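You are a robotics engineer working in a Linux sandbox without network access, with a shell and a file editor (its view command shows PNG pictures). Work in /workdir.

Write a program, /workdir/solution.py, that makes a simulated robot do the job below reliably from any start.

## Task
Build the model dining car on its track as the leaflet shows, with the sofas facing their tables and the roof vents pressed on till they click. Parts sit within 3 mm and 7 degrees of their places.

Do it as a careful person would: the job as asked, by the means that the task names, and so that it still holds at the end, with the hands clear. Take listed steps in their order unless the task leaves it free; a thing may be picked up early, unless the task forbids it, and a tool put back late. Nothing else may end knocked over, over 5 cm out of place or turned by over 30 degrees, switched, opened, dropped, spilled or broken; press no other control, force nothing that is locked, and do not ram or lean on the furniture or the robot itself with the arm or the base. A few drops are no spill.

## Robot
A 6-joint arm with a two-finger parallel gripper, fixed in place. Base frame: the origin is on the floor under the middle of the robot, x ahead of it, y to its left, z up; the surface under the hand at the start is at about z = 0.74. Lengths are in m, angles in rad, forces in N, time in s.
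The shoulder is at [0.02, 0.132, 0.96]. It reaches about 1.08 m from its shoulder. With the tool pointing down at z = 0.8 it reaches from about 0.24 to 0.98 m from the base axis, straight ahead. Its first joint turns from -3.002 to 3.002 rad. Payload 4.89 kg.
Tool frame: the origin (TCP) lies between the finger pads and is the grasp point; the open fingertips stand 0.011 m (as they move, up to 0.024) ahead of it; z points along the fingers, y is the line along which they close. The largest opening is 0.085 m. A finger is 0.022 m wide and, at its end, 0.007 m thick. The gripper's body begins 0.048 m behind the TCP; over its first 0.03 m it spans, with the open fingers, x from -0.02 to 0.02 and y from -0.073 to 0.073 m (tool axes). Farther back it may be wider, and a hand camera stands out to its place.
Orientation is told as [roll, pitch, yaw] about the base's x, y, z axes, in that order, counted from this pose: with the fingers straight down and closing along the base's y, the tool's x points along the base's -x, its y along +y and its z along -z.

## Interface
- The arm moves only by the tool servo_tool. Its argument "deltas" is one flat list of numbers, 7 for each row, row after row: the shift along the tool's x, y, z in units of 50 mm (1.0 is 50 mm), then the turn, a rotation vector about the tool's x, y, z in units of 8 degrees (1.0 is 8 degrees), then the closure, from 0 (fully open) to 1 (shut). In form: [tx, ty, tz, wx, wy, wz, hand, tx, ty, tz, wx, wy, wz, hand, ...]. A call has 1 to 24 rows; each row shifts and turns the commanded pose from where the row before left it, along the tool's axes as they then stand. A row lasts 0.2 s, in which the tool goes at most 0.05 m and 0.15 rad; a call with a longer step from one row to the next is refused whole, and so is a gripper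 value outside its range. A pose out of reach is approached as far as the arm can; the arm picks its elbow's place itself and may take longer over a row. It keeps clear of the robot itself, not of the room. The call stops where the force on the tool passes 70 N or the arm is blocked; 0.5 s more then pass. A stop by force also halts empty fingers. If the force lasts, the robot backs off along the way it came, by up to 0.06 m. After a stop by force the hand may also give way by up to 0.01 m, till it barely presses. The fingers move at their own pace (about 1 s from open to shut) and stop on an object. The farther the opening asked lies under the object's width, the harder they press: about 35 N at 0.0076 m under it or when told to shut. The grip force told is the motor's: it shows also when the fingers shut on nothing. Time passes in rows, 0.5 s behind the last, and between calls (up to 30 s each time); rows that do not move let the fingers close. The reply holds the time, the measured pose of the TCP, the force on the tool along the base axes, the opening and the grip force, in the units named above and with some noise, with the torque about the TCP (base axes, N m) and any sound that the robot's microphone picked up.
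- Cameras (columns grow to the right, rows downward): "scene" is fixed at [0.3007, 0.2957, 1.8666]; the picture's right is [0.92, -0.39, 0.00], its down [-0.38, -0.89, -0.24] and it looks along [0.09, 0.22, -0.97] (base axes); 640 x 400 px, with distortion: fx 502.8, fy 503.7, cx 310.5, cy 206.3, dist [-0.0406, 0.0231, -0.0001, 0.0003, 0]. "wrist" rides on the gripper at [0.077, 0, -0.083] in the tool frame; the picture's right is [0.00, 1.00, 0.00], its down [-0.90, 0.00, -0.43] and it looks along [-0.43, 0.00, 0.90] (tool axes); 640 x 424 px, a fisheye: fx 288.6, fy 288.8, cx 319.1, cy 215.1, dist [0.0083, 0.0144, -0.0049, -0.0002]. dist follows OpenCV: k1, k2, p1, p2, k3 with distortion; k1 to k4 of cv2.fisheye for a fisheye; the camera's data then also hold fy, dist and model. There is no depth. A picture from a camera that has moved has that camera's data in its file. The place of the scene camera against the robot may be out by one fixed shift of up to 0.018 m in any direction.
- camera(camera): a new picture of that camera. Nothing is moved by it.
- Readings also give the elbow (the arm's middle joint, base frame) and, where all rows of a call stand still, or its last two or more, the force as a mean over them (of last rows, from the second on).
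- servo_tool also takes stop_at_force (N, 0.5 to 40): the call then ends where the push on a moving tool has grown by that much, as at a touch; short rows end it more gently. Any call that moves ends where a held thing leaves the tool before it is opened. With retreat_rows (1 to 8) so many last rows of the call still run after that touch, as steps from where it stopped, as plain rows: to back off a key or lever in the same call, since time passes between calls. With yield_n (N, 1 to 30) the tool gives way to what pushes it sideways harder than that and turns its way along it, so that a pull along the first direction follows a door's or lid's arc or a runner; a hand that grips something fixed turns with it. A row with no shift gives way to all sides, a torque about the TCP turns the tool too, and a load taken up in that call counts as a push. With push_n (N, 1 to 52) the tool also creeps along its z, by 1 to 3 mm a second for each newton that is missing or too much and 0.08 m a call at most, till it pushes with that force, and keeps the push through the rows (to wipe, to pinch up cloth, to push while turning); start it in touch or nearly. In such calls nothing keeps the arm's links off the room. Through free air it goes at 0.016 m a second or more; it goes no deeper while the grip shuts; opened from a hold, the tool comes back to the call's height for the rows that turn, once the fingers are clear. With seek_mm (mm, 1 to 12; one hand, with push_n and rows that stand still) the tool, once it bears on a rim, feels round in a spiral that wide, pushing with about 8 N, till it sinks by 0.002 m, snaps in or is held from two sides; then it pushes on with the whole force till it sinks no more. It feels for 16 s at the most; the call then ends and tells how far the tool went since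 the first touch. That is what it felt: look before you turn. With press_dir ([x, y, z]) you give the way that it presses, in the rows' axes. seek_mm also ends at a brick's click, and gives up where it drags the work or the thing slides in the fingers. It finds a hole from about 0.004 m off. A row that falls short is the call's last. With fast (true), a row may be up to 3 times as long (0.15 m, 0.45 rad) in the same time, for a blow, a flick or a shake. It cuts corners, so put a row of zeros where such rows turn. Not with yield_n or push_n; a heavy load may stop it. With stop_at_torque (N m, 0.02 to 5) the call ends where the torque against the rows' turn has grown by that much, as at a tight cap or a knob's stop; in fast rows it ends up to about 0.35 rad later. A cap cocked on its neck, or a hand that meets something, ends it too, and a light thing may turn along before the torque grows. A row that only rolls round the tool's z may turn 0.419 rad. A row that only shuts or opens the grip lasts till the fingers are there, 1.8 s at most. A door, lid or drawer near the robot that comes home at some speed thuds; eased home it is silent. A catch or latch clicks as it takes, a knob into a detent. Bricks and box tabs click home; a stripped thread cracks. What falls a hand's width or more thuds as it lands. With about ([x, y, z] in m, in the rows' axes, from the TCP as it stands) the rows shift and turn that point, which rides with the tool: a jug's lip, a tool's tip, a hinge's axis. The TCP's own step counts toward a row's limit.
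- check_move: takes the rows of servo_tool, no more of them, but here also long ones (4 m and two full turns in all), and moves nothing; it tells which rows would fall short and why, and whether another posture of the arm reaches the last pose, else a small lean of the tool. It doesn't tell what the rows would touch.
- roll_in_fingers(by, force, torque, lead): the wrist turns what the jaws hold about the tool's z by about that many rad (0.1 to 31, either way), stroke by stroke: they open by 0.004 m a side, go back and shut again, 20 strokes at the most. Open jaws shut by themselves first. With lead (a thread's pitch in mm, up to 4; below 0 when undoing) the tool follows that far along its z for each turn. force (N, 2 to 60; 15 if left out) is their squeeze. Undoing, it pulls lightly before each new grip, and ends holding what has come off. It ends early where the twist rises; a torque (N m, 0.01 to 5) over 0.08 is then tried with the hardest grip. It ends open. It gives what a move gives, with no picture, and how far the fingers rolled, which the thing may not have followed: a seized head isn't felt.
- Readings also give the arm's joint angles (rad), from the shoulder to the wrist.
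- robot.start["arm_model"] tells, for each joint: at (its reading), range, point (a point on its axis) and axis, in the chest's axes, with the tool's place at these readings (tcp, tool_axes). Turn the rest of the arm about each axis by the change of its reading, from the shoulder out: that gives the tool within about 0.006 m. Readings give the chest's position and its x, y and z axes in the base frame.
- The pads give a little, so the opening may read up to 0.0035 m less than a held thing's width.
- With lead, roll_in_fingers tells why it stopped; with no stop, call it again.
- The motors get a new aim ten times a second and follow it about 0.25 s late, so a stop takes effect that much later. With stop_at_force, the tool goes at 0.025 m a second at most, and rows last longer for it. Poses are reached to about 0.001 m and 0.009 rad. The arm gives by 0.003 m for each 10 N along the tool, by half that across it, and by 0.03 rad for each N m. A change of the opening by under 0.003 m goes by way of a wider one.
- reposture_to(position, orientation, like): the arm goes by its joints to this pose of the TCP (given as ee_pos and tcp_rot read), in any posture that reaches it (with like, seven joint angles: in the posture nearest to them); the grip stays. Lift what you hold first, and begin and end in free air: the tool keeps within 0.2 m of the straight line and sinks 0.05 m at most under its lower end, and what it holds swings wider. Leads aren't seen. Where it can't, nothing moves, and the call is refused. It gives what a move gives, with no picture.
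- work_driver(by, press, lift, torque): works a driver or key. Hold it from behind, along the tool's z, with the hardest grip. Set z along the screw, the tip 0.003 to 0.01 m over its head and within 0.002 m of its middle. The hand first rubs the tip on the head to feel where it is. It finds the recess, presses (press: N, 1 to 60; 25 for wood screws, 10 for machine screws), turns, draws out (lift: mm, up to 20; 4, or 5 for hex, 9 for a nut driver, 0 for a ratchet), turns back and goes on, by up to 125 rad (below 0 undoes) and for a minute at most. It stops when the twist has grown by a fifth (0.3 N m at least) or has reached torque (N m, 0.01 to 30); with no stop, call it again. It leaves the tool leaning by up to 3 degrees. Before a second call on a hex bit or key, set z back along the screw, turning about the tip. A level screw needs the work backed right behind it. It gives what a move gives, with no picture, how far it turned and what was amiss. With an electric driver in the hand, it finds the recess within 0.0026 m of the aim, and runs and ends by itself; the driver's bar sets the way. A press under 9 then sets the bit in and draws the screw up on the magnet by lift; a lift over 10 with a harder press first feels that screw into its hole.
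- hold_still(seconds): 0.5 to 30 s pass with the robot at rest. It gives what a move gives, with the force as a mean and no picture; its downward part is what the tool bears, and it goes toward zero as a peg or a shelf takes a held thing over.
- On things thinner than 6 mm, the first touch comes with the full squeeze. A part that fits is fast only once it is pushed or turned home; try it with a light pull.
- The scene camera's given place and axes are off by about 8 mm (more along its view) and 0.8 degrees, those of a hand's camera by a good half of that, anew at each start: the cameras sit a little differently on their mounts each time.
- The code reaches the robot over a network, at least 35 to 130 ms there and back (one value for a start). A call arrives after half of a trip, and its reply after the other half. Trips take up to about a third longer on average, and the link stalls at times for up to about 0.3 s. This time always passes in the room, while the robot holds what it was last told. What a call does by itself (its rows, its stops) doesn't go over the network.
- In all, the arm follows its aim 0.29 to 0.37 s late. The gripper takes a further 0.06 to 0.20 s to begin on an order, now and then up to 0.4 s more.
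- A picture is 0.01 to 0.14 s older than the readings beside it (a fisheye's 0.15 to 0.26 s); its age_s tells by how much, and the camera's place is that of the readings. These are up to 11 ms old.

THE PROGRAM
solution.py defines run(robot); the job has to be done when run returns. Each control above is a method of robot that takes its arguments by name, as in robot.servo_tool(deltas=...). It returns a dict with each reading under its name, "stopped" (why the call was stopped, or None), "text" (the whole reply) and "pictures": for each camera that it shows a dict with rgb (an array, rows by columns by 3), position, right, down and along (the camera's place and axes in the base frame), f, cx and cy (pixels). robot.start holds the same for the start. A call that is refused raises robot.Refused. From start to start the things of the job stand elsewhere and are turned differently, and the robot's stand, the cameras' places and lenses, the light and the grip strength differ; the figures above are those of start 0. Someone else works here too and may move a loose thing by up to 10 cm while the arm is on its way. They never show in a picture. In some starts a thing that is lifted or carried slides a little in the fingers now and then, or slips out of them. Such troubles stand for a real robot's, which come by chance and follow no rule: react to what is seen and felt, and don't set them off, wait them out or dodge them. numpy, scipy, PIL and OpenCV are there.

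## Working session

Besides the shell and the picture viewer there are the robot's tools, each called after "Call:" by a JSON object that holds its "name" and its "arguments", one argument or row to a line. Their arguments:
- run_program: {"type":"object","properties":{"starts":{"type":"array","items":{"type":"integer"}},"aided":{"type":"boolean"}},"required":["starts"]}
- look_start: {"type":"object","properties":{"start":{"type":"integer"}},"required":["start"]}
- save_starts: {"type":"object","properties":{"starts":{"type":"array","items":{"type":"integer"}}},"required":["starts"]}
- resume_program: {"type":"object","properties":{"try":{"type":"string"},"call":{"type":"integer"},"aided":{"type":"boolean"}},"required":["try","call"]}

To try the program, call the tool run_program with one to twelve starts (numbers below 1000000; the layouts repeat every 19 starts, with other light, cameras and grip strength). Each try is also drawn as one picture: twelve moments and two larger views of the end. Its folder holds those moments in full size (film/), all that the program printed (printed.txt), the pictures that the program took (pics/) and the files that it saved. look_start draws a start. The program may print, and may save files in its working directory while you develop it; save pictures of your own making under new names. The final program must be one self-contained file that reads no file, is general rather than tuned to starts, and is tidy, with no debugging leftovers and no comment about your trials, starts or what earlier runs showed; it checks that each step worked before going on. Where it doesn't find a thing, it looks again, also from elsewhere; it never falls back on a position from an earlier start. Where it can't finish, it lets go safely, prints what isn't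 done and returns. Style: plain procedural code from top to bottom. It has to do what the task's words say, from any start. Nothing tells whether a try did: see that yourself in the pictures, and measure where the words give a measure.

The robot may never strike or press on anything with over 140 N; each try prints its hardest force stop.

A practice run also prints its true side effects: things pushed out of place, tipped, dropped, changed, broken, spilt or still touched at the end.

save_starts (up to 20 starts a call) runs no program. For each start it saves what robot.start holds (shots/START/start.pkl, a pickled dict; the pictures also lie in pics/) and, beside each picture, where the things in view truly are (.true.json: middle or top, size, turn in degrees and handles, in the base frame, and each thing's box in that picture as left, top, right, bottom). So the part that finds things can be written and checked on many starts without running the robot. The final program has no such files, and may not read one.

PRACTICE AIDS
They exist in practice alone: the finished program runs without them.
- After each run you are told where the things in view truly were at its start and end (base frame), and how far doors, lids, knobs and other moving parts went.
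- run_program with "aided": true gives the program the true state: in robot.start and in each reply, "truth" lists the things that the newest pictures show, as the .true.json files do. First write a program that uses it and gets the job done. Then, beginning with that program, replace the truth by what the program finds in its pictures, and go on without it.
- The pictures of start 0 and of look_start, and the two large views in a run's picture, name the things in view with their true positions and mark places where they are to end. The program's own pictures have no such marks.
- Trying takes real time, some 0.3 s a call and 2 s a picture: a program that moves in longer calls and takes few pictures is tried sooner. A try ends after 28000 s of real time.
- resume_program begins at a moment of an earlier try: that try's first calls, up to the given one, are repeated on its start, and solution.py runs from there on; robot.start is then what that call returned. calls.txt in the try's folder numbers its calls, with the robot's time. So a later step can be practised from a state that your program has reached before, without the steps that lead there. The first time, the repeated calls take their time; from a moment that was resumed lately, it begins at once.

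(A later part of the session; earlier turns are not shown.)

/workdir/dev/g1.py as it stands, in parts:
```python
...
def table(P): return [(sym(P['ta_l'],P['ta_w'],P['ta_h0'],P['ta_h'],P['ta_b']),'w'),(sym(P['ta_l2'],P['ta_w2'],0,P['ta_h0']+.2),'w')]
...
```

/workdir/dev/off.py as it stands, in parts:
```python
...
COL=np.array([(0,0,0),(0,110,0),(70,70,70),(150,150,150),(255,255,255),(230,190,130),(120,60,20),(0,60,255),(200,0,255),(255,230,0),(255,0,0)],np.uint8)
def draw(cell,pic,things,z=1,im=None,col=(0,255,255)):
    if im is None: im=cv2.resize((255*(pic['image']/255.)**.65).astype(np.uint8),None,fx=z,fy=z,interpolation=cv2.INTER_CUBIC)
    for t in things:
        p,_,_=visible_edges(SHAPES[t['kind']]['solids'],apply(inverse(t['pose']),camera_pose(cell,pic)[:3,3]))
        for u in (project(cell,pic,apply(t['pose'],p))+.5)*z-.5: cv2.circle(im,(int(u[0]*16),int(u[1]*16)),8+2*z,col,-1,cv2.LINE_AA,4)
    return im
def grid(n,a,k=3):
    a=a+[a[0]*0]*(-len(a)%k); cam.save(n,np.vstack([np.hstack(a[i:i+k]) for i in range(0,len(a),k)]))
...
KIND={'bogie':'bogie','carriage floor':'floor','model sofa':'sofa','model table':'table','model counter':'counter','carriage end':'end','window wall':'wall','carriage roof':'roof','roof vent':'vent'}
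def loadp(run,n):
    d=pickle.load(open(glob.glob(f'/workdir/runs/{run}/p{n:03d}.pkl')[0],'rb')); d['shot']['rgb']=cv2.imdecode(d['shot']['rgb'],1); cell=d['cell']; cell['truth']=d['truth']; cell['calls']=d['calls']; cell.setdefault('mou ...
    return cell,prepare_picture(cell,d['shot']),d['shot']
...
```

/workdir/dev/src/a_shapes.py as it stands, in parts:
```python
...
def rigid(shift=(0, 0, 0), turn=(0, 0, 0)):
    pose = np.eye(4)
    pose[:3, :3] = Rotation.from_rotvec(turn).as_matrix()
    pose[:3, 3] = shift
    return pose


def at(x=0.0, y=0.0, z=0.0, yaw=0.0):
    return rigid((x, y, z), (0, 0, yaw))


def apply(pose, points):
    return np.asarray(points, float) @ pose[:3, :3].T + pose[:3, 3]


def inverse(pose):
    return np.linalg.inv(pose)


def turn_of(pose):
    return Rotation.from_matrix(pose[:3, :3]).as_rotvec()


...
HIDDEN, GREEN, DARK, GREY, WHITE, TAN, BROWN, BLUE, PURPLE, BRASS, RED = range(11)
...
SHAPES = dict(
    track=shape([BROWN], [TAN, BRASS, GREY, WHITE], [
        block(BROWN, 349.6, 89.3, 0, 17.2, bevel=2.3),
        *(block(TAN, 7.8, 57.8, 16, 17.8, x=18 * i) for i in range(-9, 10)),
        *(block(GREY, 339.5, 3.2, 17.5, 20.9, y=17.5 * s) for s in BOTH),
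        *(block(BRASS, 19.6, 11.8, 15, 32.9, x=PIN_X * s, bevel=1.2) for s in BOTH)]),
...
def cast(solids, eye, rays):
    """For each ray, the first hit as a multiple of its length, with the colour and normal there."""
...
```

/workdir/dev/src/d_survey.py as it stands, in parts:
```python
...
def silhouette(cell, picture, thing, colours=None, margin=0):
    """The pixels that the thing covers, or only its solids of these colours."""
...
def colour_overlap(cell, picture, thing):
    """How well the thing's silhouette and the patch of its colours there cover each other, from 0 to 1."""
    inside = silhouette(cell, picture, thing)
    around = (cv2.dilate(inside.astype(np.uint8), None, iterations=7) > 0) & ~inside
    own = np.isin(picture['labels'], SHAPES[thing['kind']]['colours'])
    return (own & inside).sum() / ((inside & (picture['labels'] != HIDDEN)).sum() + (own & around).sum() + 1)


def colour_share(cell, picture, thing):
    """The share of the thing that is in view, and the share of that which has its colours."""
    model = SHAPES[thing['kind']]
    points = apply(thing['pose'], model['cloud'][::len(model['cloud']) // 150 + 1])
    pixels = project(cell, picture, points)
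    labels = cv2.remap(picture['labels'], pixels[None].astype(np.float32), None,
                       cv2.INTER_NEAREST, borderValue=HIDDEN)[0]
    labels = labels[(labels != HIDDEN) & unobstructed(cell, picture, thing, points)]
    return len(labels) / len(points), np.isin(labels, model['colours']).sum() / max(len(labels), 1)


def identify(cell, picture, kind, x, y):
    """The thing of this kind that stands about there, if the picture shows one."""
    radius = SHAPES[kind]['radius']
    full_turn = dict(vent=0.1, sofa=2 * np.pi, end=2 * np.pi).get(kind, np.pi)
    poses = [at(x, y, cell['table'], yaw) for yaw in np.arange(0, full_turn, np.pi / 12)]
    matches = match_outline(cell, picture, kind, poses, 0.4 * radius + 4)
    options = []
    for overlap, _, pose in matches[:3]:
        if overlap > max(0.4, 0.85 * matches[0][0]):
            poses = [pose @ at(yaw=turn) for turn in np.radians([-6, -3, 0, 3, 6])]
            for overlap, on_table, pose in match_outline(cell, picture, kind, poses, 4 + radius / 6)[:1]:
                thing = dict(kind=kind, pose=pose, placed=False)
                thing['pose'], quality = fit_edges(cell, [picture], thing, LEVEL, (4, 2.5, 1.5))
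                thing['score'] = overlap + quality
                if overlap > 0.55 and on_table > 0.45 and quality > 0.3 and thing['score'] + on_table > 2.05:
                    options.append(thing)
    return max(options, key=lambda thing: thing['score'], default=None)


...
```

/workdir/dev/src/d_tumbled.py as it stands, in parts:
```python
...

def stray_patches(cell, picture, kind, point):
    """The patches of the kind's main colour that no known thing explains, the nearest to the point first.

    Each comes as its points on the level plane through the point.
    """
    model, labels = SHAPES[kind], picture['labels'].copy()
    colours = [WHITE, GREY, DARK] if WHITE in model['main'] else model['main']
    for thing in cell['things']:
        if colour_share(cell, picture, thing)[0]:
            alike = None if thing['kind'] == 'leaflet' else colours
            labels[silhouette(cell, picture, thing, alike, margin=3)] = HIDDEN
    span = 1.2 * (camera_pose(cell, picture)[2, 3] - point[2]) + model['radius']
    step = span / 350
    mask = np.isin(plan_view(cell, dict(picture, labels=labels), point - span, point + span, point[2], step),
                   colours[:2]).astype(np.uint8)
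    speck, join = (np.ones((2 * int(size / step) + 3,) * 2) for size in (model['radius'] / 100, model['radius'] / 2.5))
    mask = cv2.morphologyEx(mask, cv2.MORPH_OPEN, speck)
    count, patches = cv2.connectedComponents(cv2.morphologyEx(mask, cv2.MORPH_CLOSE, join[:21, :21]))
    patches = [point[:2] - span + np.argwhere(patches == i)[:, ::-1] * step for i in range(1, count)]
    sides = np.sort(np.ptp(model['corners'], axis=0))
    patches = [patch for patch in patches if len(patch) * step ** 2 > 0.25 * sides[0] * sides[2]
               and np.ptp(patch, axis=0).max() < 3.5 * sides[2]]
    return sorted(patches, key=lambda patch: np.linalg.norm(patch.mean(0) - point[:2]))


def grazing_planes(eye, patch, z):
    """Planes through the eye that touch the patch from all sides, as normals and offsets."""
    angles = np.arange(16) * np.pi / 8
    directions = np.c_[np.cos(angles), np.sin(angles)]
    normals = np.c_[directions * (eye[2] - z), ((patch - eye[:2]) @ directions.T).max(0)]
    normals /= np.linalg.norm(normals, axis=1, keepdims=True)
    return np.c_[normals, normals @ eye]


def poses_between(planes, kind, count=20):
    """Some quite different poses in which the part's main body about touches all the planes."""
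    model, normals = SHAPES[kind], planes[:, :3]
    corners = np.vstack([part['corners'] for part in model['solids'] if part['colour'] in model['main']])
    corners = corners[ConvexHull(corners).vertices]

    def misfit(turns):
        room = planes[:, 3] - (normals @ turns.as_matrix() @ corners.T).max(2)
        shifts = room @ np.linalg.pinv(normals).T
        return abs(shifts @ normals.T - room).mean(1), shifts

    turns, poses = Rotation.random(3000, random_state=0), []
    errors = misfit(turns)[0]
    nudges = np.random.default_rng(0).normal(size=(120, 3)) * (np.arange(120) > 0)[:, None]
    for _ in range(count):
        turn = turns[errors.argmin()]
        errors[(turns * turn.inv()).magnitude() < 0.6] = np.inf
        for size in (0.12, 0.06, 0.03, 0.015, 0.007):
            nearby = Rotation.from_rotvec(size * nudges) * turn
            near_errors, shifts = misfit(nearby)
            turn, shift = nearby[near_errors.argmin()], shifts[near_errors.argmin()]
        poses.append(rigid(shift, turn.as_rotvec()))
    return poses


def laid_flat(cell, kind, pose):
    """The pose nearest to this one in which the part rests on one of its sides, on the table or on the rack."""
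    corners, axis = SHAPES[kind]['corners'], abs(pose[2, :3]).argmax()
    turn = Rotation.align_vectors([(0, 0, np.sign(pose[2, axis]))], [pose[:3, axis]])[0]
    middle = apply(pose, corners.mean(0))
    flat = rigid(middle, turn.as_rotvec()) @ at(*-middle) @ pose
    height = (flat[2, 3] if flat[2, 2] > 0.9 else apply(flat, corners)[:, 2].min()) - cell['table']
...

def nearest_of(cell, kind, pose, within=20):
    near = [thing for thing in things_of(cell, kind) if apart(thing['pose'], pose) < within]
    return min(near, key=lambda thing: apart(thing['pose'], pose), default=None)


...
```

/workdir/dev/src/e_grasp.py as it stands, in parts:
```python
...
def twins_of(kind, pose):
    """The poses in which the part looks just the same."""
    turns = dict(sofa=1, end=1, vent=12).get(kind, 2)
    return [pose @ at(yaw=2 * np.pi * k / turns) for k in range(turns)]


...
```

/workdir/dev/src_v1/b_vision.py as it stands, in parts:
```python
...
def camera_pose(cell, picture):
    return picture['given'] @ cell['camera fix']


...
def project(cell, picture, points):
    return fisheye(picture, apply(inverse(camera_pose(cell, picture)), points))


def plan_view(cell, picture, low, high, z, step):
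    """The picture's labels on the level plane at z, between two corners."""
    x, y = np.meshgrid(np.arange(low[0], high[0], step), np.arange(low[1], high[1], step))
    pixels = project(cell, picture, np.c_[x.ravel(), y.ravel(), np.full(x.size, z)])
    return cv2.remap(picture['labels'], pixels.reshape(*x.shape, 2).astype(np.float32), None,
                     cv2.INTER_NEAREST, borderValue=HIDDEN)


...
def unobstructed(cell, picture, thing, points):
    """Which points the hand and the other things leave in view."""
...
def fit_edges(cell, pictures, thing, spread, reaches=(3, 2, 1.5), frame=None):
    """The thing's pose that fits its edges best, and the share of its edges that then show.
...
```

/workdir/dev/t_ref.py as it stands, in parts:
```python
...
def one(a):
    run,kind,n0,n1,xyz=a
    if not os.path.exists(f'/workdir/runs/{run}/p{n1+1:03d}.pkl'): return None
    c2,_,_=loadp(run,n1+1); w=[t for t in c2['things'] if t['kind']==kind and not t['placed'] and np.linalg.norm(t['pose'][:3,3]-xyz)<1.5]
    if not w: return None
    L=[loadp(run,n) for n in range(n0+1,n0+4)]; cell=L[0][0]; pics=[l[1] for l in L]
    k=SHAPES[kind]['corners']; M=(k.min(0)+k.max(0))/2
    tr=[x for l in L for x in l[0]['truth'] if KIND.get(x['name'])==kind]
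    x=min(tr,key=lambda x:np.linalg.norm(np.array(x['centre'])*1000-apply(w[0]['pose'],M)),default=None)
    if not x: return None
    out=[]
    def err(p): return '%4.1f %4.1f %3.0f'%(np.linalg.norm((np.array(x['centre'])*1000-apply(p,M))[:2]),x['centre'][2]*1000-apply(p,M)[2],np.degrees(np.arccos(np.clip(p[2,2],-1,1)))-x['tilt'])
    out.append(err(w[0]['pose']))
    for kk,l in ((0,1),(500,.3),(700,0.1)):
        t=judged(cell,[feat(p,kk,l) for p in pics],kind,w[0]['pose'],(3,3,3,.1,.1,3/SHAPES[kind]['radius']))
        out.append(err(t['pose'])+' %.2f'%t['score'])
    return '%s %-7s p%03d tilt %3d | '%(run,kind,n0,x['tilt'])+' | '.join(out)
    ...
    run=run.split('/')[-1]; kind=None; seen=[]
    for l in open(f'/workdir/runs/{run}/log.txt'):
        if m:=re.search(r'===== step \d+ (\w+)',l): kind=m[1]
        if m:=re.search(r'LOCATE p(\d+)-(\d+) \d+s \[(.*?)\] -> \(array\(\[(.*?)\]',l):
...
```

View /tmp/a.png

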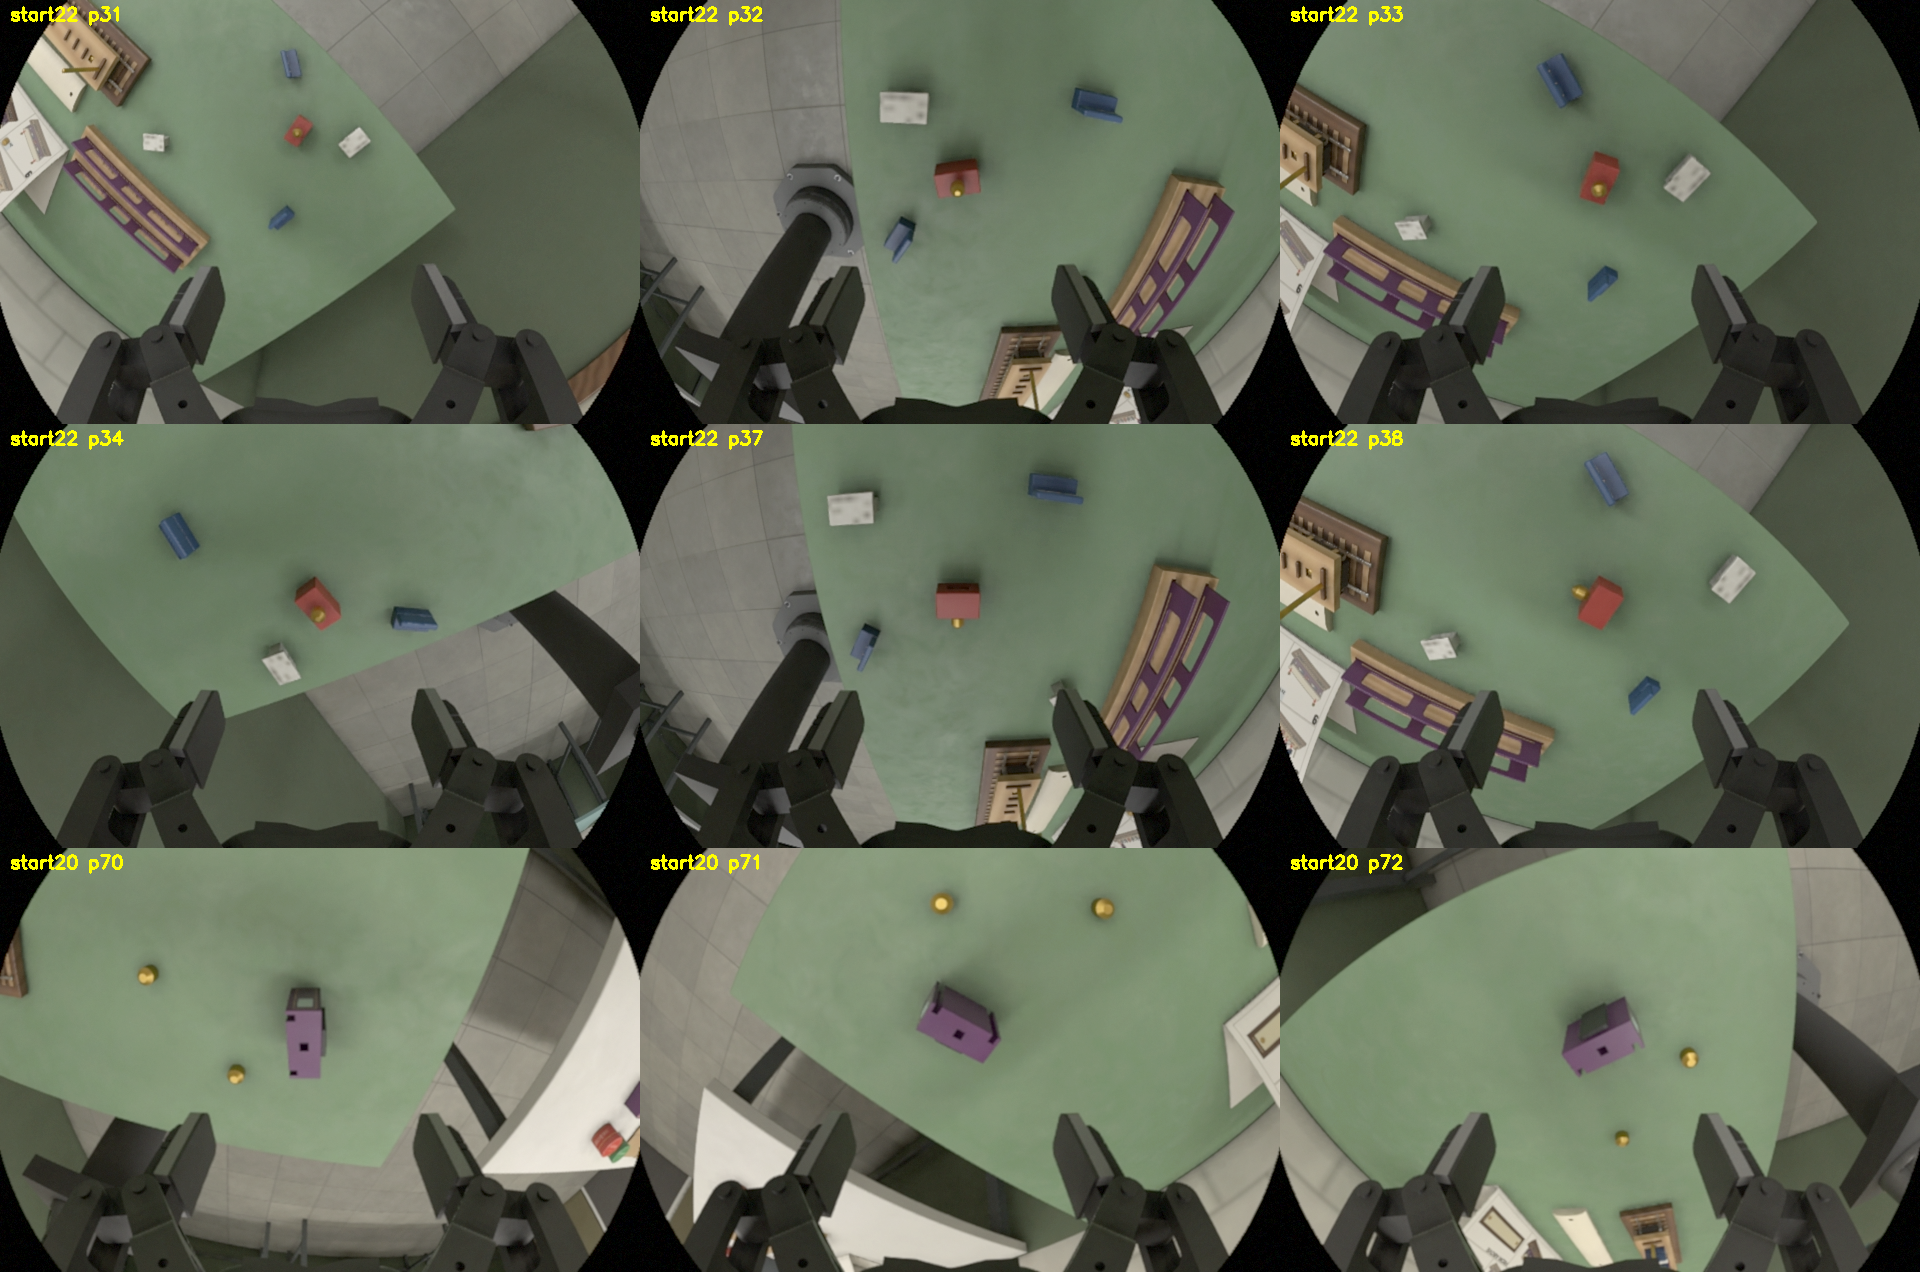

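```bash
cd /workdir/dev; cp -r src src_024; python - <<'P'
import re
s=open('src/d_tumbled.py').read()
a=s.index('def stray_patches'); b=s.index('def grazing_planes')
s=s[:a]+'''def stray_view(cell, picture, kind):
    """The picture with its shadows weakened, and with known things of the kind's main colour HIDDEN."""
    image, labels = picture['image'], picture['labels'].copy()
    colours = [WHITE, GREY, DARK] if WHITE in SHAPES[kind]['main'] else SHAPES[kind]['main']
    for thing in cell['things']:
        if colour_share(cell, picture, thing)[0]:
            alike = None if thing['kind'] == 'leaflet' else colours
            labels[silhouette(cell, picture, thing, alike, margin=3)] = HIDDEN
    grey = image.mean(2, keepdims=True)
    return dict(picture, labels=labels, image=KK * (image - grey) / (grey + 13) + LL * image)
KK, LL = 150, 0.5

def stray_patches(cell, view, kind, point):
    """The patches of the kind's main colour, as their points on the level plane through the point, nearest first."""
    model = SHAPES[kind]
    span = 1.2 * (camera_pose(cell, view)[2, 3] - point[2]) + model['radius']
    step = span / 350
    mask = np.isin(plan_view(cell, view, point - span, point + span, point[2], step),
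                   [WHITE, GREY] if WHITE in model['main'] else model['main']).astype(np.uint8)
    speck, join = (np.ones((2 * int(size / step) + 3,) * 2) for size in (model['radius'] / 100, model['radius'] / 2.5))
    mask = cv2.morphologyEx(mask, cv2.MORPH_OPEN, speck)
    count, patches = cv2.connectedComponents(cv2.morphologyEx(mask, cv2.MORPH_CLOSE, join[:21, :21]))
    patches = [point[:2] - span + np.argwhere(patches == i)[:, ::-1] * step for i in range(1, count)]
    sides = np.sort(np.ptp(model['corners'], axis=0))
    patches = [patch for patch in patches if len(patch) * step ** 2 > 0.25 * sides[0] * sides[2]
               and np.ptp(patch, axis=0).max() < 3.5 * sides[2]]
    return sorted(patches, key=lambda patch: np.linalg.norm(patch.mean(0) - point[:2]))


'''+s[b:]
open('src/d_tumbled.py','w').write(s)
P
cat > t_l2.py <<'P'
exec(open('/workdir/dev/off.py').read())
def load_set(run,kind,n0):
    L=[loadp(run,n) for n in range(n0+1,n0+4)]; cell=L[0][0]; pics=[stray_view(cell,l[1],kind) for l in L]
    A=sum(np.eye(3)-np.outer(p['tool'][:3,2],p['tool'][:3,2]) for p in pics); b=sum((np.eye(3)-np.outer(p['tool'][:3,2],p['tool'][:3,2]))@p['tool'][:3,3] for p in pics)
    spot=np.linalg.lstsq(A,b,rcond=None)[0]; spot[2]=cell['table']+20
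    tr=[x for l in L for x in l[0]['truth'] if KIND.get(x['name'])==kind]
    return cell,pics,spot,tr,[l[1] for l in L]
if __name__=='__main__':
  ims=[]
  for run,n0 in (('024_start37',91),('024_start19',93),('024_start19',102)):
    cell,pics,spot,tr,raw=load_set(run,'wall',n0); print(spot,{(str(x['centre']),x['yaw'],x['tilt']) for x in tr})
    planes=[grazing_planes(camera_pose(cell,p)[:3,3],patch,spot[2]) for p in pics for patch in stray_patches(cell,p,'wall',spot)[:1]]
    poses=poses_between(np.vstack(planes),'wall') if len(planes)>1 else []
    for p in pics:
        im=COL[p['labels']].copy()
        for patch in stray_patches(cell,p,'wall',spot)[:1]:
            u=project(cell,p,np.c_[patch,np.full(len(patch),spot[2])]); cv2.polylines(im,[cv2.convexHull(u.astype(np.int32))],True,(255,0,0))
        ims.append(draw(cell,p,[dict(kind='wall',pose=q) for q in poses[:1]],im=im))
  grid('/tmp/a.png',ims,3)
P
python t_l2.py
```

```text
[388.36 610.59 760.67] {('[0.403, 0.617, 0.809]', -167.0, 78), ('[0.383, 0.526, 0.818]', 135.0, 1)}
[352.94 640.22 759.84] {('[0.487, 0.487, 0.818]', -45.0, 0), ('[0.411, 0.575, 0.781]', -45.0, 4)}
[454.83 603.82 759.84] {('[0.487, 0.487, 0.818]', -45.0, 0), ('[0.411, 0.575, 0.781]', -45.0, 4)}
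```

View /tmp/a.png

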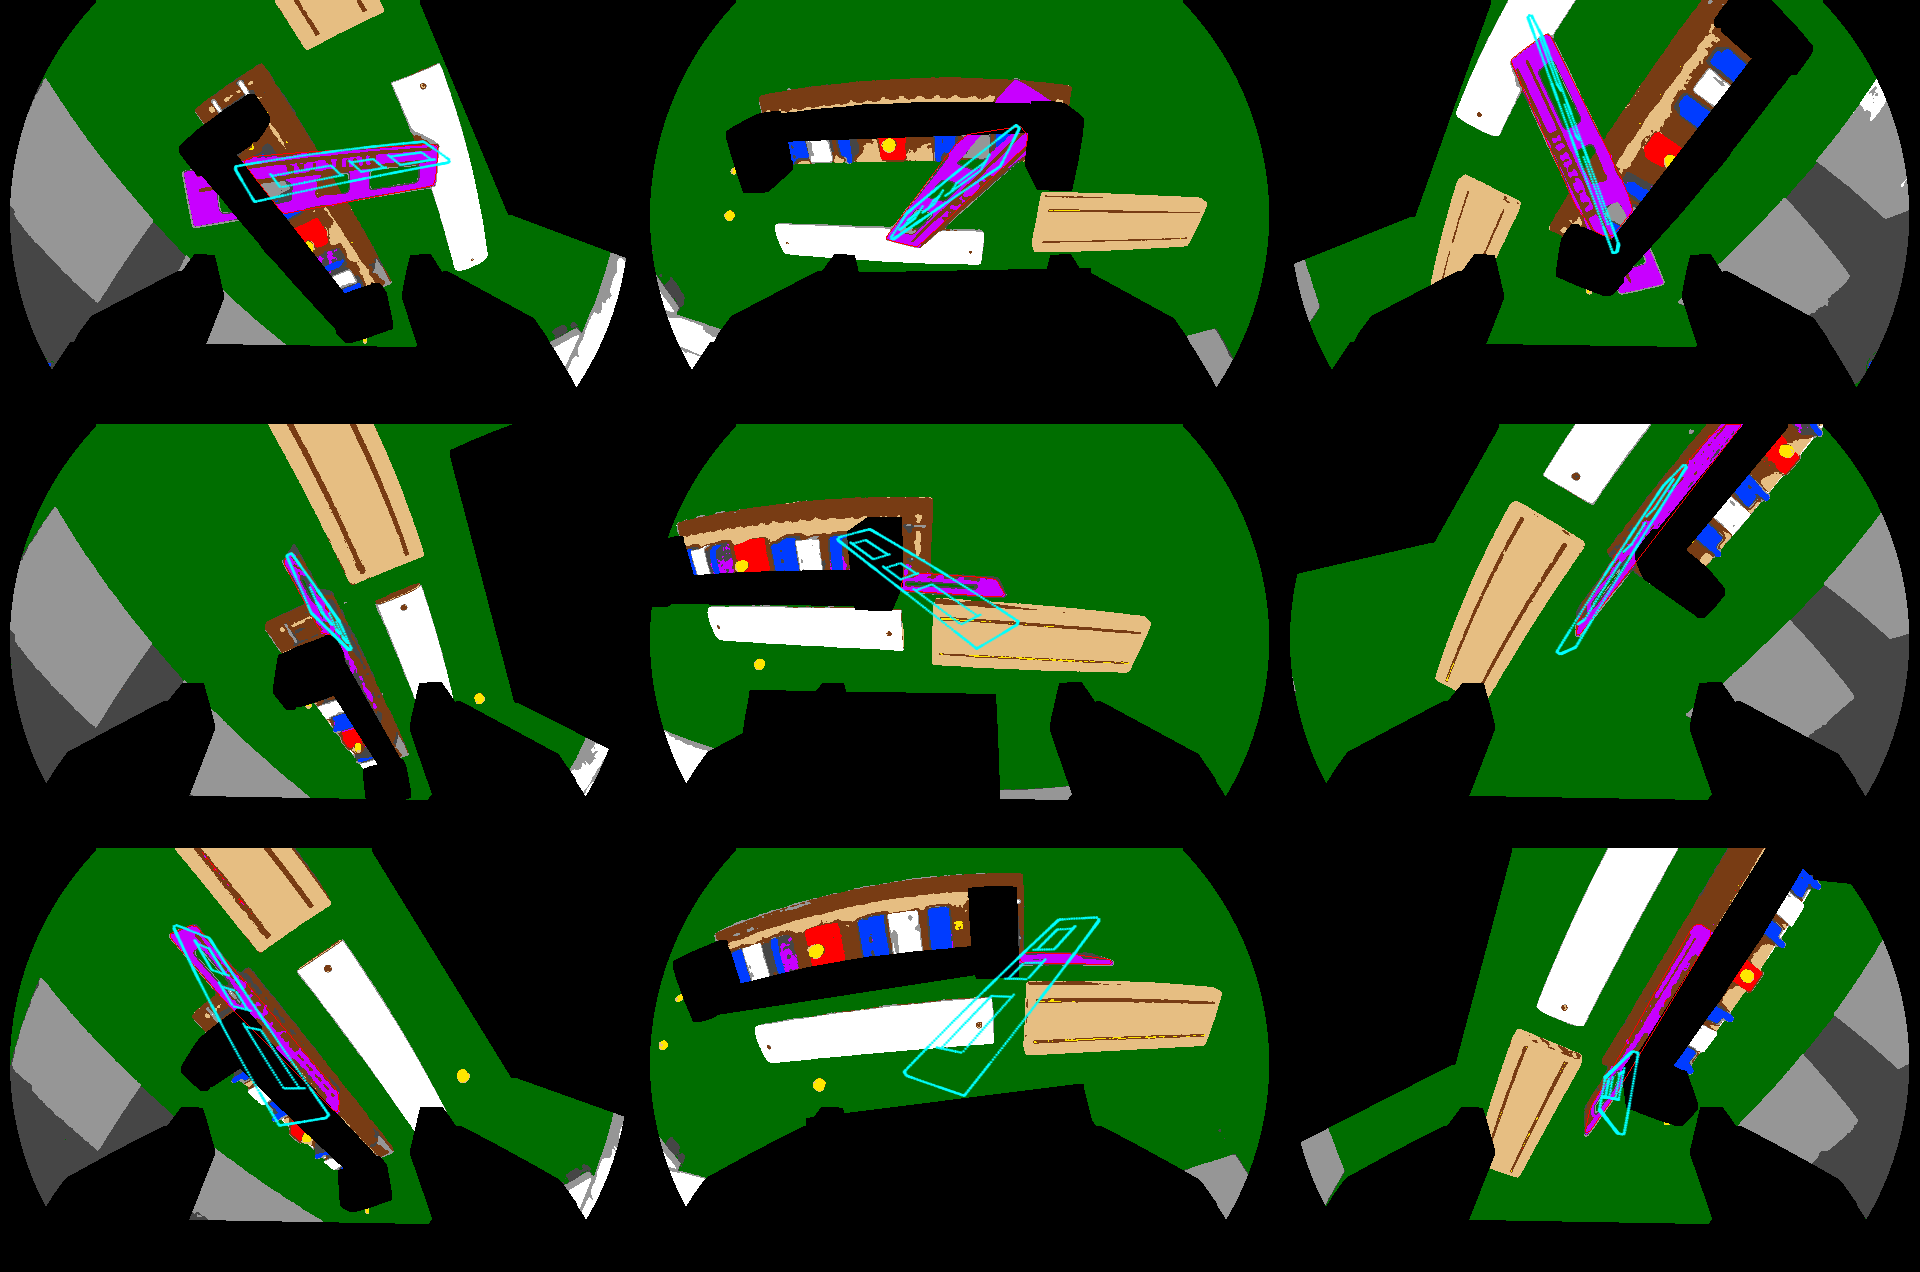

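```bash
cd /workdir/dev; python - <<'P'
s=open('src/d_tumbled.py').read()
s=s.replace("angles = np.arange(16) * np.pi / 8","angles = np.arange(36) * np.pi / 18")
a=s.index('def poses_between'); b=s.index('    turns, poses = Rotation.random')
s=s[:a]+'''def poses_between(planes, kind, count=20):
    """Some quite different poses in which the part's main body about touches the planes.

    It may well stand out beyond some of them, as other things may hide a piece of it.
    """
    model, normals = SHAPES[kind], planes[:, :3]
    corners = np.vstack([part['corners'] for part in model['solids'] if part['colour'] in model['main']])
    corners = corners[ConvexHull(corners).vertices]

    def misfit(turns):
        room = planes[:, 3] - (normals @ turns.as_matrix() @ corners.T).max(2)
        weights = np.ones_like(room)
        for _ in range(6):
            weighted = normals.T * weights[:, None]
            shifts = np.linalg.solve(weighted @ normals, weighted @ room[..., None])[..., 0]
            gaps = room - shifts @ normals.T
            weights = 1 / (abs(gaps) + 1) / (1 - gaps.clip(max=0) / CC)
        return (gaps.clip(0) + CC * np.log1p(-gaps.clip(max=0) / CC)).mean(1), shifts

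'''+s[b:]+'\nCC=1.5\n'
open('src/d_tumbled.py','w').write(s)
P
sed -i 's/for q in poses\[:1\]/for q in poses[:2]/' t_l2.py; time python t_l2.py
```

```text
[388.36 610.59 760.67] {('[0.403, 0.617, 0.809]', -167.0, 78), ('[0.383, 0.526, 0.818]', 135.0, 1)}
[352.94 640.22 759.84] {('[0.487, 0.487, 0.818]', -45.0, 0), ('[0.411, 0.575, 0.781]', -45.0, 4)}
[454.83 603.82 759.84] {('[0.487, 0.487, 0.818]', -45.0, 0), ('[0.411, 0.575, 0.781]', -45.0, 4)}
real	0m9.596s
user	0m10.993s
sys	0m1.114s
```

View /tmp/a.png

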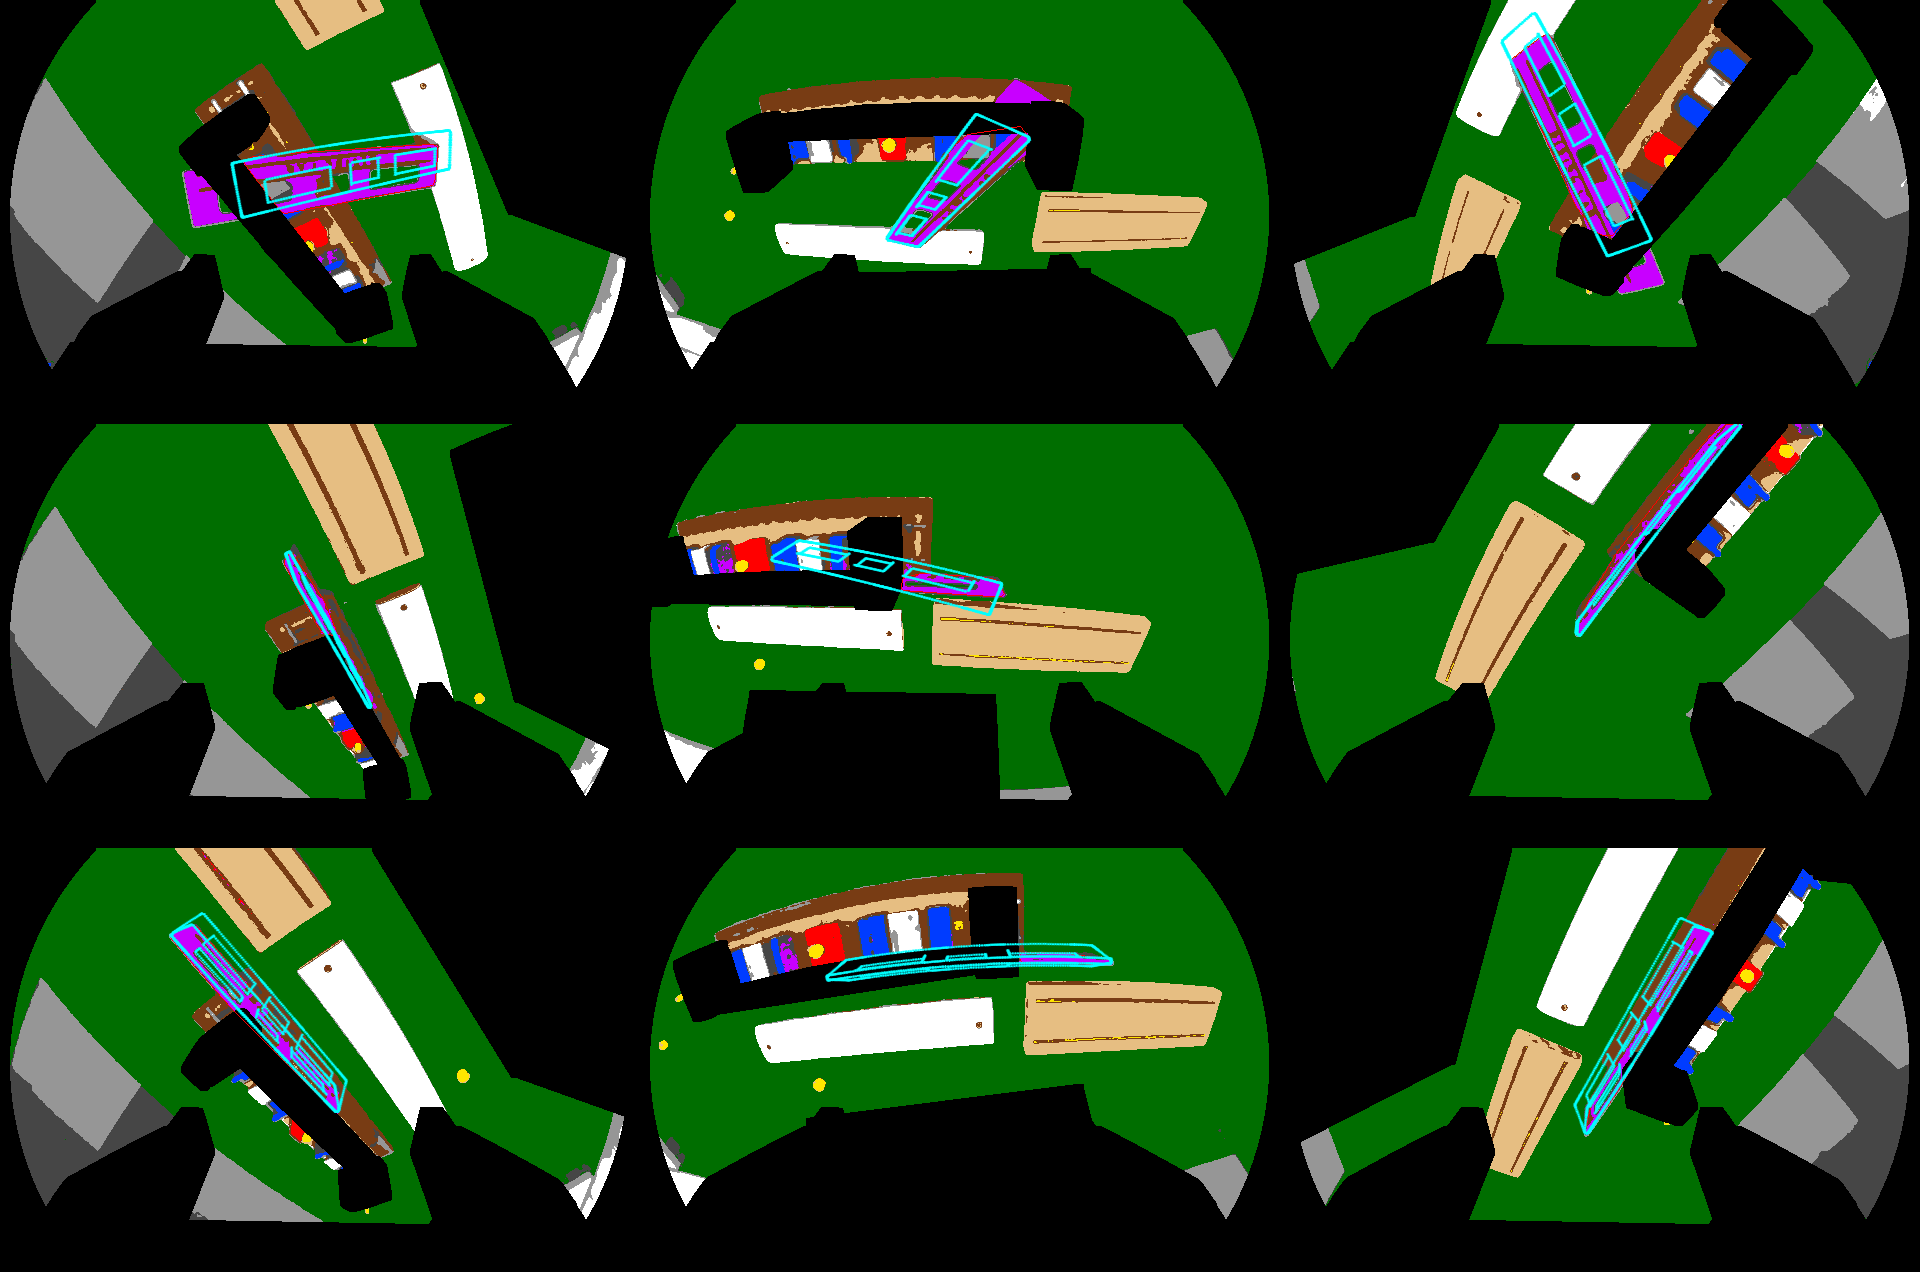

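```bash
cd /workdir/dev; python - <<'P'
s=open('src/d_tumbled.py').read()
a=s.index('def grazing_planes'); b=s.index('def nearest_of')
s=s[:a]+'''def grazing_planes(eye, patch, z):
    """Planes through the eye that touch the patch from all sides, as normals and offsets."""
    angles = np.arange(16) * np.pi / 8
    directions = np.c_[np.cos(angles), np.sin(angles)]
    normals = np.c_[directions * (eye[2] - z), ((patch - eye[:2]) @ directions.T).max(0)]
    normals /= np.linalg.norm(normals, axis=1, keepdims=True)
    return np.c_[normals, normals @ eye]


def likely_poses(cell, views, kind, spot):
    """Some quite different poses in which the part covers the stray patch at the spot, and little else."""
    model = SHAPES[kind]
    planes = [grazing_planes(camera_pose(cell, view)[:3, 3], patch, spot[2])
              for view in views for patch in stray_patches(cell, view, kind, spot)[:1]]
    if len(planes) < 2:
        return []
    normals, offsets = np.vstack(planes)[:, :3], np.vstack(planes)[:, 3]
    body = np.vstack([part['corners'] for part in model['solids'] if part['colour'] in model['main']])
    corners = body[ConvexHull(body).vertices]
    middle, half = (body.max(0) + body.min(0)) / 2, np.ptp(body, axis=0) / 2
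    outline = corners[np.unique((corners @ Rotation.random(40, random_state=0).apply((1, 0, 0)).T).argmax(0))]
    outline = np.vstack([outline * (share, 1, 1) for share in ((1, 0.4) if half[0] > 50 else (1,))]) - middle
    costs = [sum(cv2.distanceTransform(off.astype(np.uint8), cv2.DIST_L2, 3).clip(0, most) for off, most in (
        (~np.isin(view['labels'], [HIDDEN, *model['colours']]), 2), (view['labels'] == GREEN, 20))) for view in views]

    def misfit(turns, shifts):
        points = shifts[:, None] + outline @ turns.inv().as_matrix()
        total = (offsets - (points @ normals.T).max(1)).clip(0).mean(1)
        total += (cell['table'] - points[..., 2].min(1)).clip(0) / 2
        for view, cost in zip(views, costs):
            pixels = project(cell, view, points.reshape(-1, 3)).reshape(len(points), -1, 2).astype(np.float32)
            total += cv2.remap(cost, pixels, None, cv2.INTER_LINEAR).mean(1) / len(views)
        return total

    turns, poses = Rotation.random(3000, random_state=0), []
    shifts = (offsets - (outline @ turns.inv().as_matrix() @ normals.T).max(1)) @ np.linalg.pinv(normals).T
    errors, random = misfit(turns, shifts), np.random.default_rng(0)
    for _ in range(16):
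        turn, shift = turns[errors.argmin()], shifts[errors.argmin()]
        errors[(turns * turn.inv()).magnitude() < 0.6] = np.inf
        for size in np.geomspace(model['radius'] / 8, 0.2, 22):
            nudges = random.normal(size=(100, 6)) * size * (np.arange(100) > 0)[:, None]
            near_turns = turn * Rotation.from_rotvec(nudges[:, 3:] / np.sqrt(half @ half - half ** 2))
            near_shifts = shift + nudges[:, :3]
            best = misfit(near_turns, near_shifts).argsort()[:5]
            turn, shift = near_turns[best].mean(), near_shifts[best].mean(0)
        poses.append(rigid(shift, turn.as_rotvec()) @ at(*-middle))
    return poses


def turned_over(kind, pose):
    """The part about the same middle, turned by quarter turns; a long one by half turns."""
    corners = np.vstack([part['corners'] for part in SHAPES[kind]['solids'] if part['colour'] in SHAPES[kind]['main']])
    middle = (corners.min(0) + corners.max(0)) / 2
    turns = Rotation.create_group('O' if SHAPES[kind]['radius'] < 35 else 'D2').as_rotvec()
    return [pose @ rigid(middle, turn) @ at(*-middle) for turn in turns]


def laid_flat(cell, kind, pose):
    """The pose nearest to this one in which the part rests on one of its sides on the table."""
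    corners, axis = SHAPES[kind]['corners'], abs(pose[2, :3]).argmax()
    turn = Rotation.align_vectors([(0, 0, np.sign(pose[2, axis]))], [pose[:3, axis]])[0]
    middle = apply(pose, corners.mean(0))
    flat = rigid(middle, turn.as_rotvec()) @ at(*-middle) @ pose
    return at(z=cell['table'] - (flat[2, 3] if flat[2, 2] > 0.9 else apply(flat, corners)[:, 2].min())) @ flat


def colour_match(cell, view, thing):
    """The share of the thing in view that shows its main colour just where its shape has that."""
    model = SHAPES[thing['kind']]
    points = model['cloud'][len(model['corners']):]
    points = points[::len(points) // 300 + 1]
    eye = apply(inverse(thing['pose']), camera_pose(cell, view)[:3, 3])
    labels = labels_at(cell, view, thing, apply(thing['pose'], points))
    agree = np.isin(cast(model['solids'], eye, points - eye)[1], model['main']) == np.isin(labels, model['main'])
    return agree[labels != HIDDEN].sum() / ((labels != HIDDEN).sum() + 1)


def judged(cell, views, kind, pose, spread):
    """The part as it fits the views near this pose, with a score that is 0 if they don't bear it out."""
    thing = dict(kind=kind, pose=pose, placed=False)
    for reaches in ((6, 4), (3, 2, 1.5)):
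        thing['pose'], quality = fit_edges(cell, views, thing, spread, reaches)
    overlap, match = np.mean([(colour_overlap(cell, view, thing), colour_match(cell, view, thing)) for view in views], 0)
    sunk = cell['table'] - apply(thing['pose'], SHAPES[kind]['corners'])[:, 2].min()
    thing['pose'] = at(z=max(sunk, 0)) @ thing['pose']
    thing['parts'] = np.array([quality, overlap, match])
    return dict(thing, score=(quality + (overlap + match) / 2) * (quality > 0.45 and overlap > 0.4 and sunk < 4))


def best_fit(cell, views, kind, poses):
    """The part in the pose, near one of these, that the views bear out best; lying flat counts as likelier."""
    turn = 3 / SHAPES[kind]['radius']
    options = [judged(cell, views, kind, pose, (3, 3, 3, 0.1, 0.1, turn)) for pose in poses]
    options += [judged(cell, views, kind, pose, (3, 3, 3, 0.1, 0.1, turn))
                for pose in turned_over(kind, max(options, key=lambda thing: thing['score'])['pose'])]
    for option in sorted(options, key=lambda thing: -thing['score'])[:8]:
        flat = judged(cell, views, kind, laid_flat(cell, kind, option['pose']), (3, 3, 0, 0, 0, turn))
        options.append(dict(flat, score=1.1 * flat['score']))
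    global OPTIONS; OPTIONS = options
    return max(options, key=lambda thing: thing['score'])


'''+s[b:]
s=s.replace('\nCC=1.5\n','')
open('src/d_tumbled.py','w').write(s)
s=open('src/d_survey.py').read()
a=s.index('def colour_share'); b=s.index('def identify')
s=s[:a]+'''def labels_at(cell, picture, thing, points):
    """The colours that the picture shows at these points of the thing; HIDDEN where they are not in view."""
    pixels = project(cell, picture, points)[None].astype(np.float32)
    labels = cv2.remap(picture['labels'], pixels, None, cv2.INTER_NEAREST, borderValue=HIDDEN)[0]
    return np.where(unobstructed(cell, picture, thing, points), labels, HIDDEN)


def colour_share(cell, picture, thing):
    """The share of the thing that is in view, and the share of that which has its colours."""
    model = SHAPES[thing['kind']]
    labels = labels_at(cell, picture, thing, apply(thing['pose'], model['cloud'][::len(model['cloud']) // 150 + 1]))
    return (labels != HIDDEN).mean(), np.isin(labels, model['colours']).sum() / max((labels != HIDDEN).sum(), 1)


'''+s[b:]
open('src/d_survey.py','w').write(s)
P
cat > t_loc.py <<'P'
# re-run locate's computing on recorded LOCATE pictures: t_loc.py [kind=..] RUNGLOB...
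exec(open('/workdir/dev/t_l2.py').read().split("if __name__")[0])
import re,multiprocessing as mp,os
def tilt(p): return np.degrees(np.arccos(np.clip(p[2,2],-1,1)))
def one(a):
  try:
    run,kind,n0,n1,last,old=a; t0=time.time(); last=at(*last[:3],np.radians(last[3]))
    cell,views,spot,tr,raw=load_set(run,kind,n0)
    t=best_fit(cell,views,kind,[last,*likely_poses(cell,views,kind,spot)])
    k=SHAPES[kind]['corners']; M=(k.min(0)+k.max(0))/2; mid=apply(t['pose'],M)
    x=min(tr,key=lambda x:np.linalg.norm(np.array(x['centre'])*1000-mid),default=None)
    if not x: return None
    d=np.array(x['centre'])*1000-mid; ok=np.linalg.norm(d)<3.2 and abs(tilt(t['pose'])-x['tilt'])<6
    other=[o for o in OPTIONS if all(np.linalg.norm(turn_of(inverse(o['pose'])@q))>0.5 for q in twins_of(kind,t['pose']))]
    o=max(other,key=lambda o:o['score'])
    return '%s %s %-7s p%03d %.2f %s tilt %3.0f/%3d d %s next %.2f old %s %.0fs'%('ok ' if ok else 'BAD',run[1:].replace('start',''),kind,n0,t['score'],t['parts'],tilt(t['pose']),x['tilt'],d.round(1),o['score'],old,time.time()-t0)
  except Exception as e: return 'ERR %s %s %r'%(a[0],a[2],e)
jobs=[]; kinds=[a[5:].split(',') for a in sys.argv if a.startswith('kind=')]
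for run in sorted(r.split('/')[-1] for a in sys.argv[1:] for r in glob.glob('/workdir/runs/'+a)):
    kind=None; seen=[]
    for l in open(f'/workdir/runs/{run}/log.txt'):
        if m:=re.search(r'===== step \d+ (\w+)',l): kind=m[1]
        if m:=re.search(r'LOCATE p(\d+)-(\d+) \d+s \[(.*?)\] -> (.*)',l):
            last=np.array(m[3].split(),float)
            if any(k==kind and np.linalg.norm(last[:2]-q[:2])<15 for k,q in seen) or kinds and kind not in kinds[0] or sum(k==kind for k,q in seen)>2 or abs(last[2]-740)<1 and 'None' in l: continue
            seen.append((kind,last)); o=re.search(r"'tilt (\d+)', np.float64\((\d.\d\d)",m[4])
            jobs.append((run,kind,int(m[1]),int(m[2]),last,o and '/'.join(o.groups())))
if __name__=='__main__':
    with mp.Pool(2) as P:
        for r in P.imap(one,sorted(jobs,key=lambda j:j[1])):
            if r: print(r,flush=True)
P
export OMP_NUM_THREADS=1 OPENBLAS_NUM_THREADS=1; time timeout 570 python t_loc.py kind=wall '024_*' '020_*'
```

```text
ok  20_18 wall    p095 1.45 [0.78 0.67 0.67] tilt  87/ 90 d [-0. -1. -0.] next 1.17 old 83/1.55 19s
ok  20_18 wall    p101 1.51 [0.84 0.67 0.67] tilt  87/ 90 d [-0.1 -0.7  0.2] next 1.24 old 83/1.53 21s
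BAD 24_19 wall    p093 0.00 [0.18 0.   0.04] tilt   4/  4 d [  -5.3   -1.9 -102. ] next 0.00 old 0/1.05 25s
ok  24_19 wall    p102 1.36 [0.8  0.52 0.6 ] tilt   4/  4 d [ 0.4 -0.6 -0.2] next 1.17 old None 20s
ok  24_20 wall    p095 1.34 [0.8  0.41 0.67] tilt   1/  0 d [-0.6 -0.   0.6] next 0.00 old None 18s
ok  24_20 wall    p106 1.37 [0.77 0.48 0.71] tilt   1/  0 d [-0.5 -0.2  0.4] next 1.35 old 0/1.16 18s
BAD 24_20 wall    p159 0.00 [0.  0.  0.1] tilt   1/  5 d [-116.5   -7.8    5.5] next 0.00 old 146/1.03 20s
ok  24_21 wall    p086 1.40 [0.8  0.61 0.59] tilt  87/ 90 d [0.2 0.4 0.6] next 1.16 old 90/1.41 21s
ok  24_21 wall    p093 1.44 [0.83 0.62 0.61] tilt  88/ 90 d [-0.5  0.7  0.6] next 1.15 old 90/1.32 21s
ok  24_21 wall    p100 1.47 [0.76 0.68 0.75] tilt  59/ 60 d [ 0.4  0.7 -1.5] next 1.16 old 60/1.46 19s
BAD 24_22 wall    p109 1.51 [0.82 0.66 0.72] tilt  70/ 73 d [-1.2  0.6 -2.9] next 1.18 old 65/1.32 18s
BAD 24_22 wall    p116 1.53 [0.84 0.67 0.71] tilt  70/ 73 d [-1.2  0.6 -3. ] next 1.19 old 65/1.35 18s
ok  24_22 wall    p158 1.52 [0.85 0.67 0.68] tilt  69/ 73 d [-1.1  0.6 -2.8] next 1.21 old 66/1.37 17s
ok  24_24 wall    p093 1.48 [0.84 0.66 0.62] tilt  84/ 86 d [-0.3  0.5 -2. ] next 1.17 old 82/1.33 16s
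ok  24_24 wall    p103 1.51 [0.85 0.66 0.65] tilt  81/ 82 d [-0.7  0.1 -1.4] next 1.21 old 78/1.40 20s
ok  24_24 wall    p123 1.55 [0.83 0.69 0.77] tilt  57/ 58 d [-0.3  0.4 -1.7] next 1.27 old 49/1.34 17s
ok  24_28 wall    p088 1.45 [0.83 0.63 0.62] tilt  94/ 93 d [ 0.2  0.3 -0.8] next 1.20 old 92/1.37 18s
ok  24_28 wall    p095 1.51 [0.88 0.64 0.62] tilt  89/ 90 d [-0.2 -0.9  0.1] next 1.27 old 90/1.52 17s
ok  24_28 wall    p103 1.43 [0.85 0.46 0.7 ] tilt   0/  0 d [ 0.1 -0.6  0.8] next 1.29 old 0/1.33 17s
BAD 24_29 wall    p082 1.28 [0.54 0.56 0.67] tilt  90/115 d [ 0.   0.8 10.3] next 0.93 old 96/1.30 18s
ok  24_29 wall    p106 1.54 [0.9  0.63 0.65] tilt  75/ 77 d [-0.6 -0.  -1.5] next 1.19 old 90/1.23 14s
ok  24_29 wall    p115 1.56 [0.92 0.63 0.66] tilt  76/ 77 d [-0.7 -0.8 -1.9] next 1.19 old 90/1.17 14s
BAD 24_32 wall    p077 0.00 [0.16 0.15 0.19] tilt   1/ 90 d [ 18.5   3.9 -96.7] next 0.00 old None 16s
BAD 24_32 wall    p084 0.00 [0.49 0.   0.05] tilt  32/  0 d [51.4 48.5 52.7] next 0.00 old 90/1.38 15s
ok  24_32 wall    p094 1.49 [0.85 0.65 0.63] tilt  88/ 90 d [ 0.9 -0.7  0.1] next 1.25 old 90/1.58 13s
ok  24_33 wall    p082 1.45 [0.81 0.64 0.65] tilt  90/ 90 d [ 0.9  0.5 -1.2] next 1.19 old 90/1.39 14s
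ok  24_33 wall    p088 1.44 [0.84 0.62 0.58] tilt  90/ 90 d [ 0.1  0.3 -1.1] next 1.10 old 88/1.33 15s
ok  24_33 wall    p094 1.40 [0.8  0.61 0.58] tilt  90/ 90 d [ 0.2  0.6 -0.9] next 1.13 old 88/1.34 15s
ok  24_36 wall    p080 1.48 [0.84 0.65 0.61] tilt  90/ 91 d [ 0.7  1.4 -0.3] next 1.20 old 88/1.39 17s
ok  24_36 wall    p087 1.42 [0.8  0.63 0.61] tilt  90/ 90 d [0.6 1.1 0.3] next 1.16 old 90/1.47 16s
BAD 24_36 wall    p095 1.33 [0.86 0.4  0.54] tilt 173/  5 d [-0.7  0.4  1.2] next 1.30 old 5/1.32 18s
BAD 24_37 wall    p091 0.00 [0.13 0.1  0.13] tilt   0/ 78 d [ 28.9 -45.6 -95.6] next 0.00 old None 20s
real	4m46.138s
user	9m11.762s
sys	0m8.280s
```

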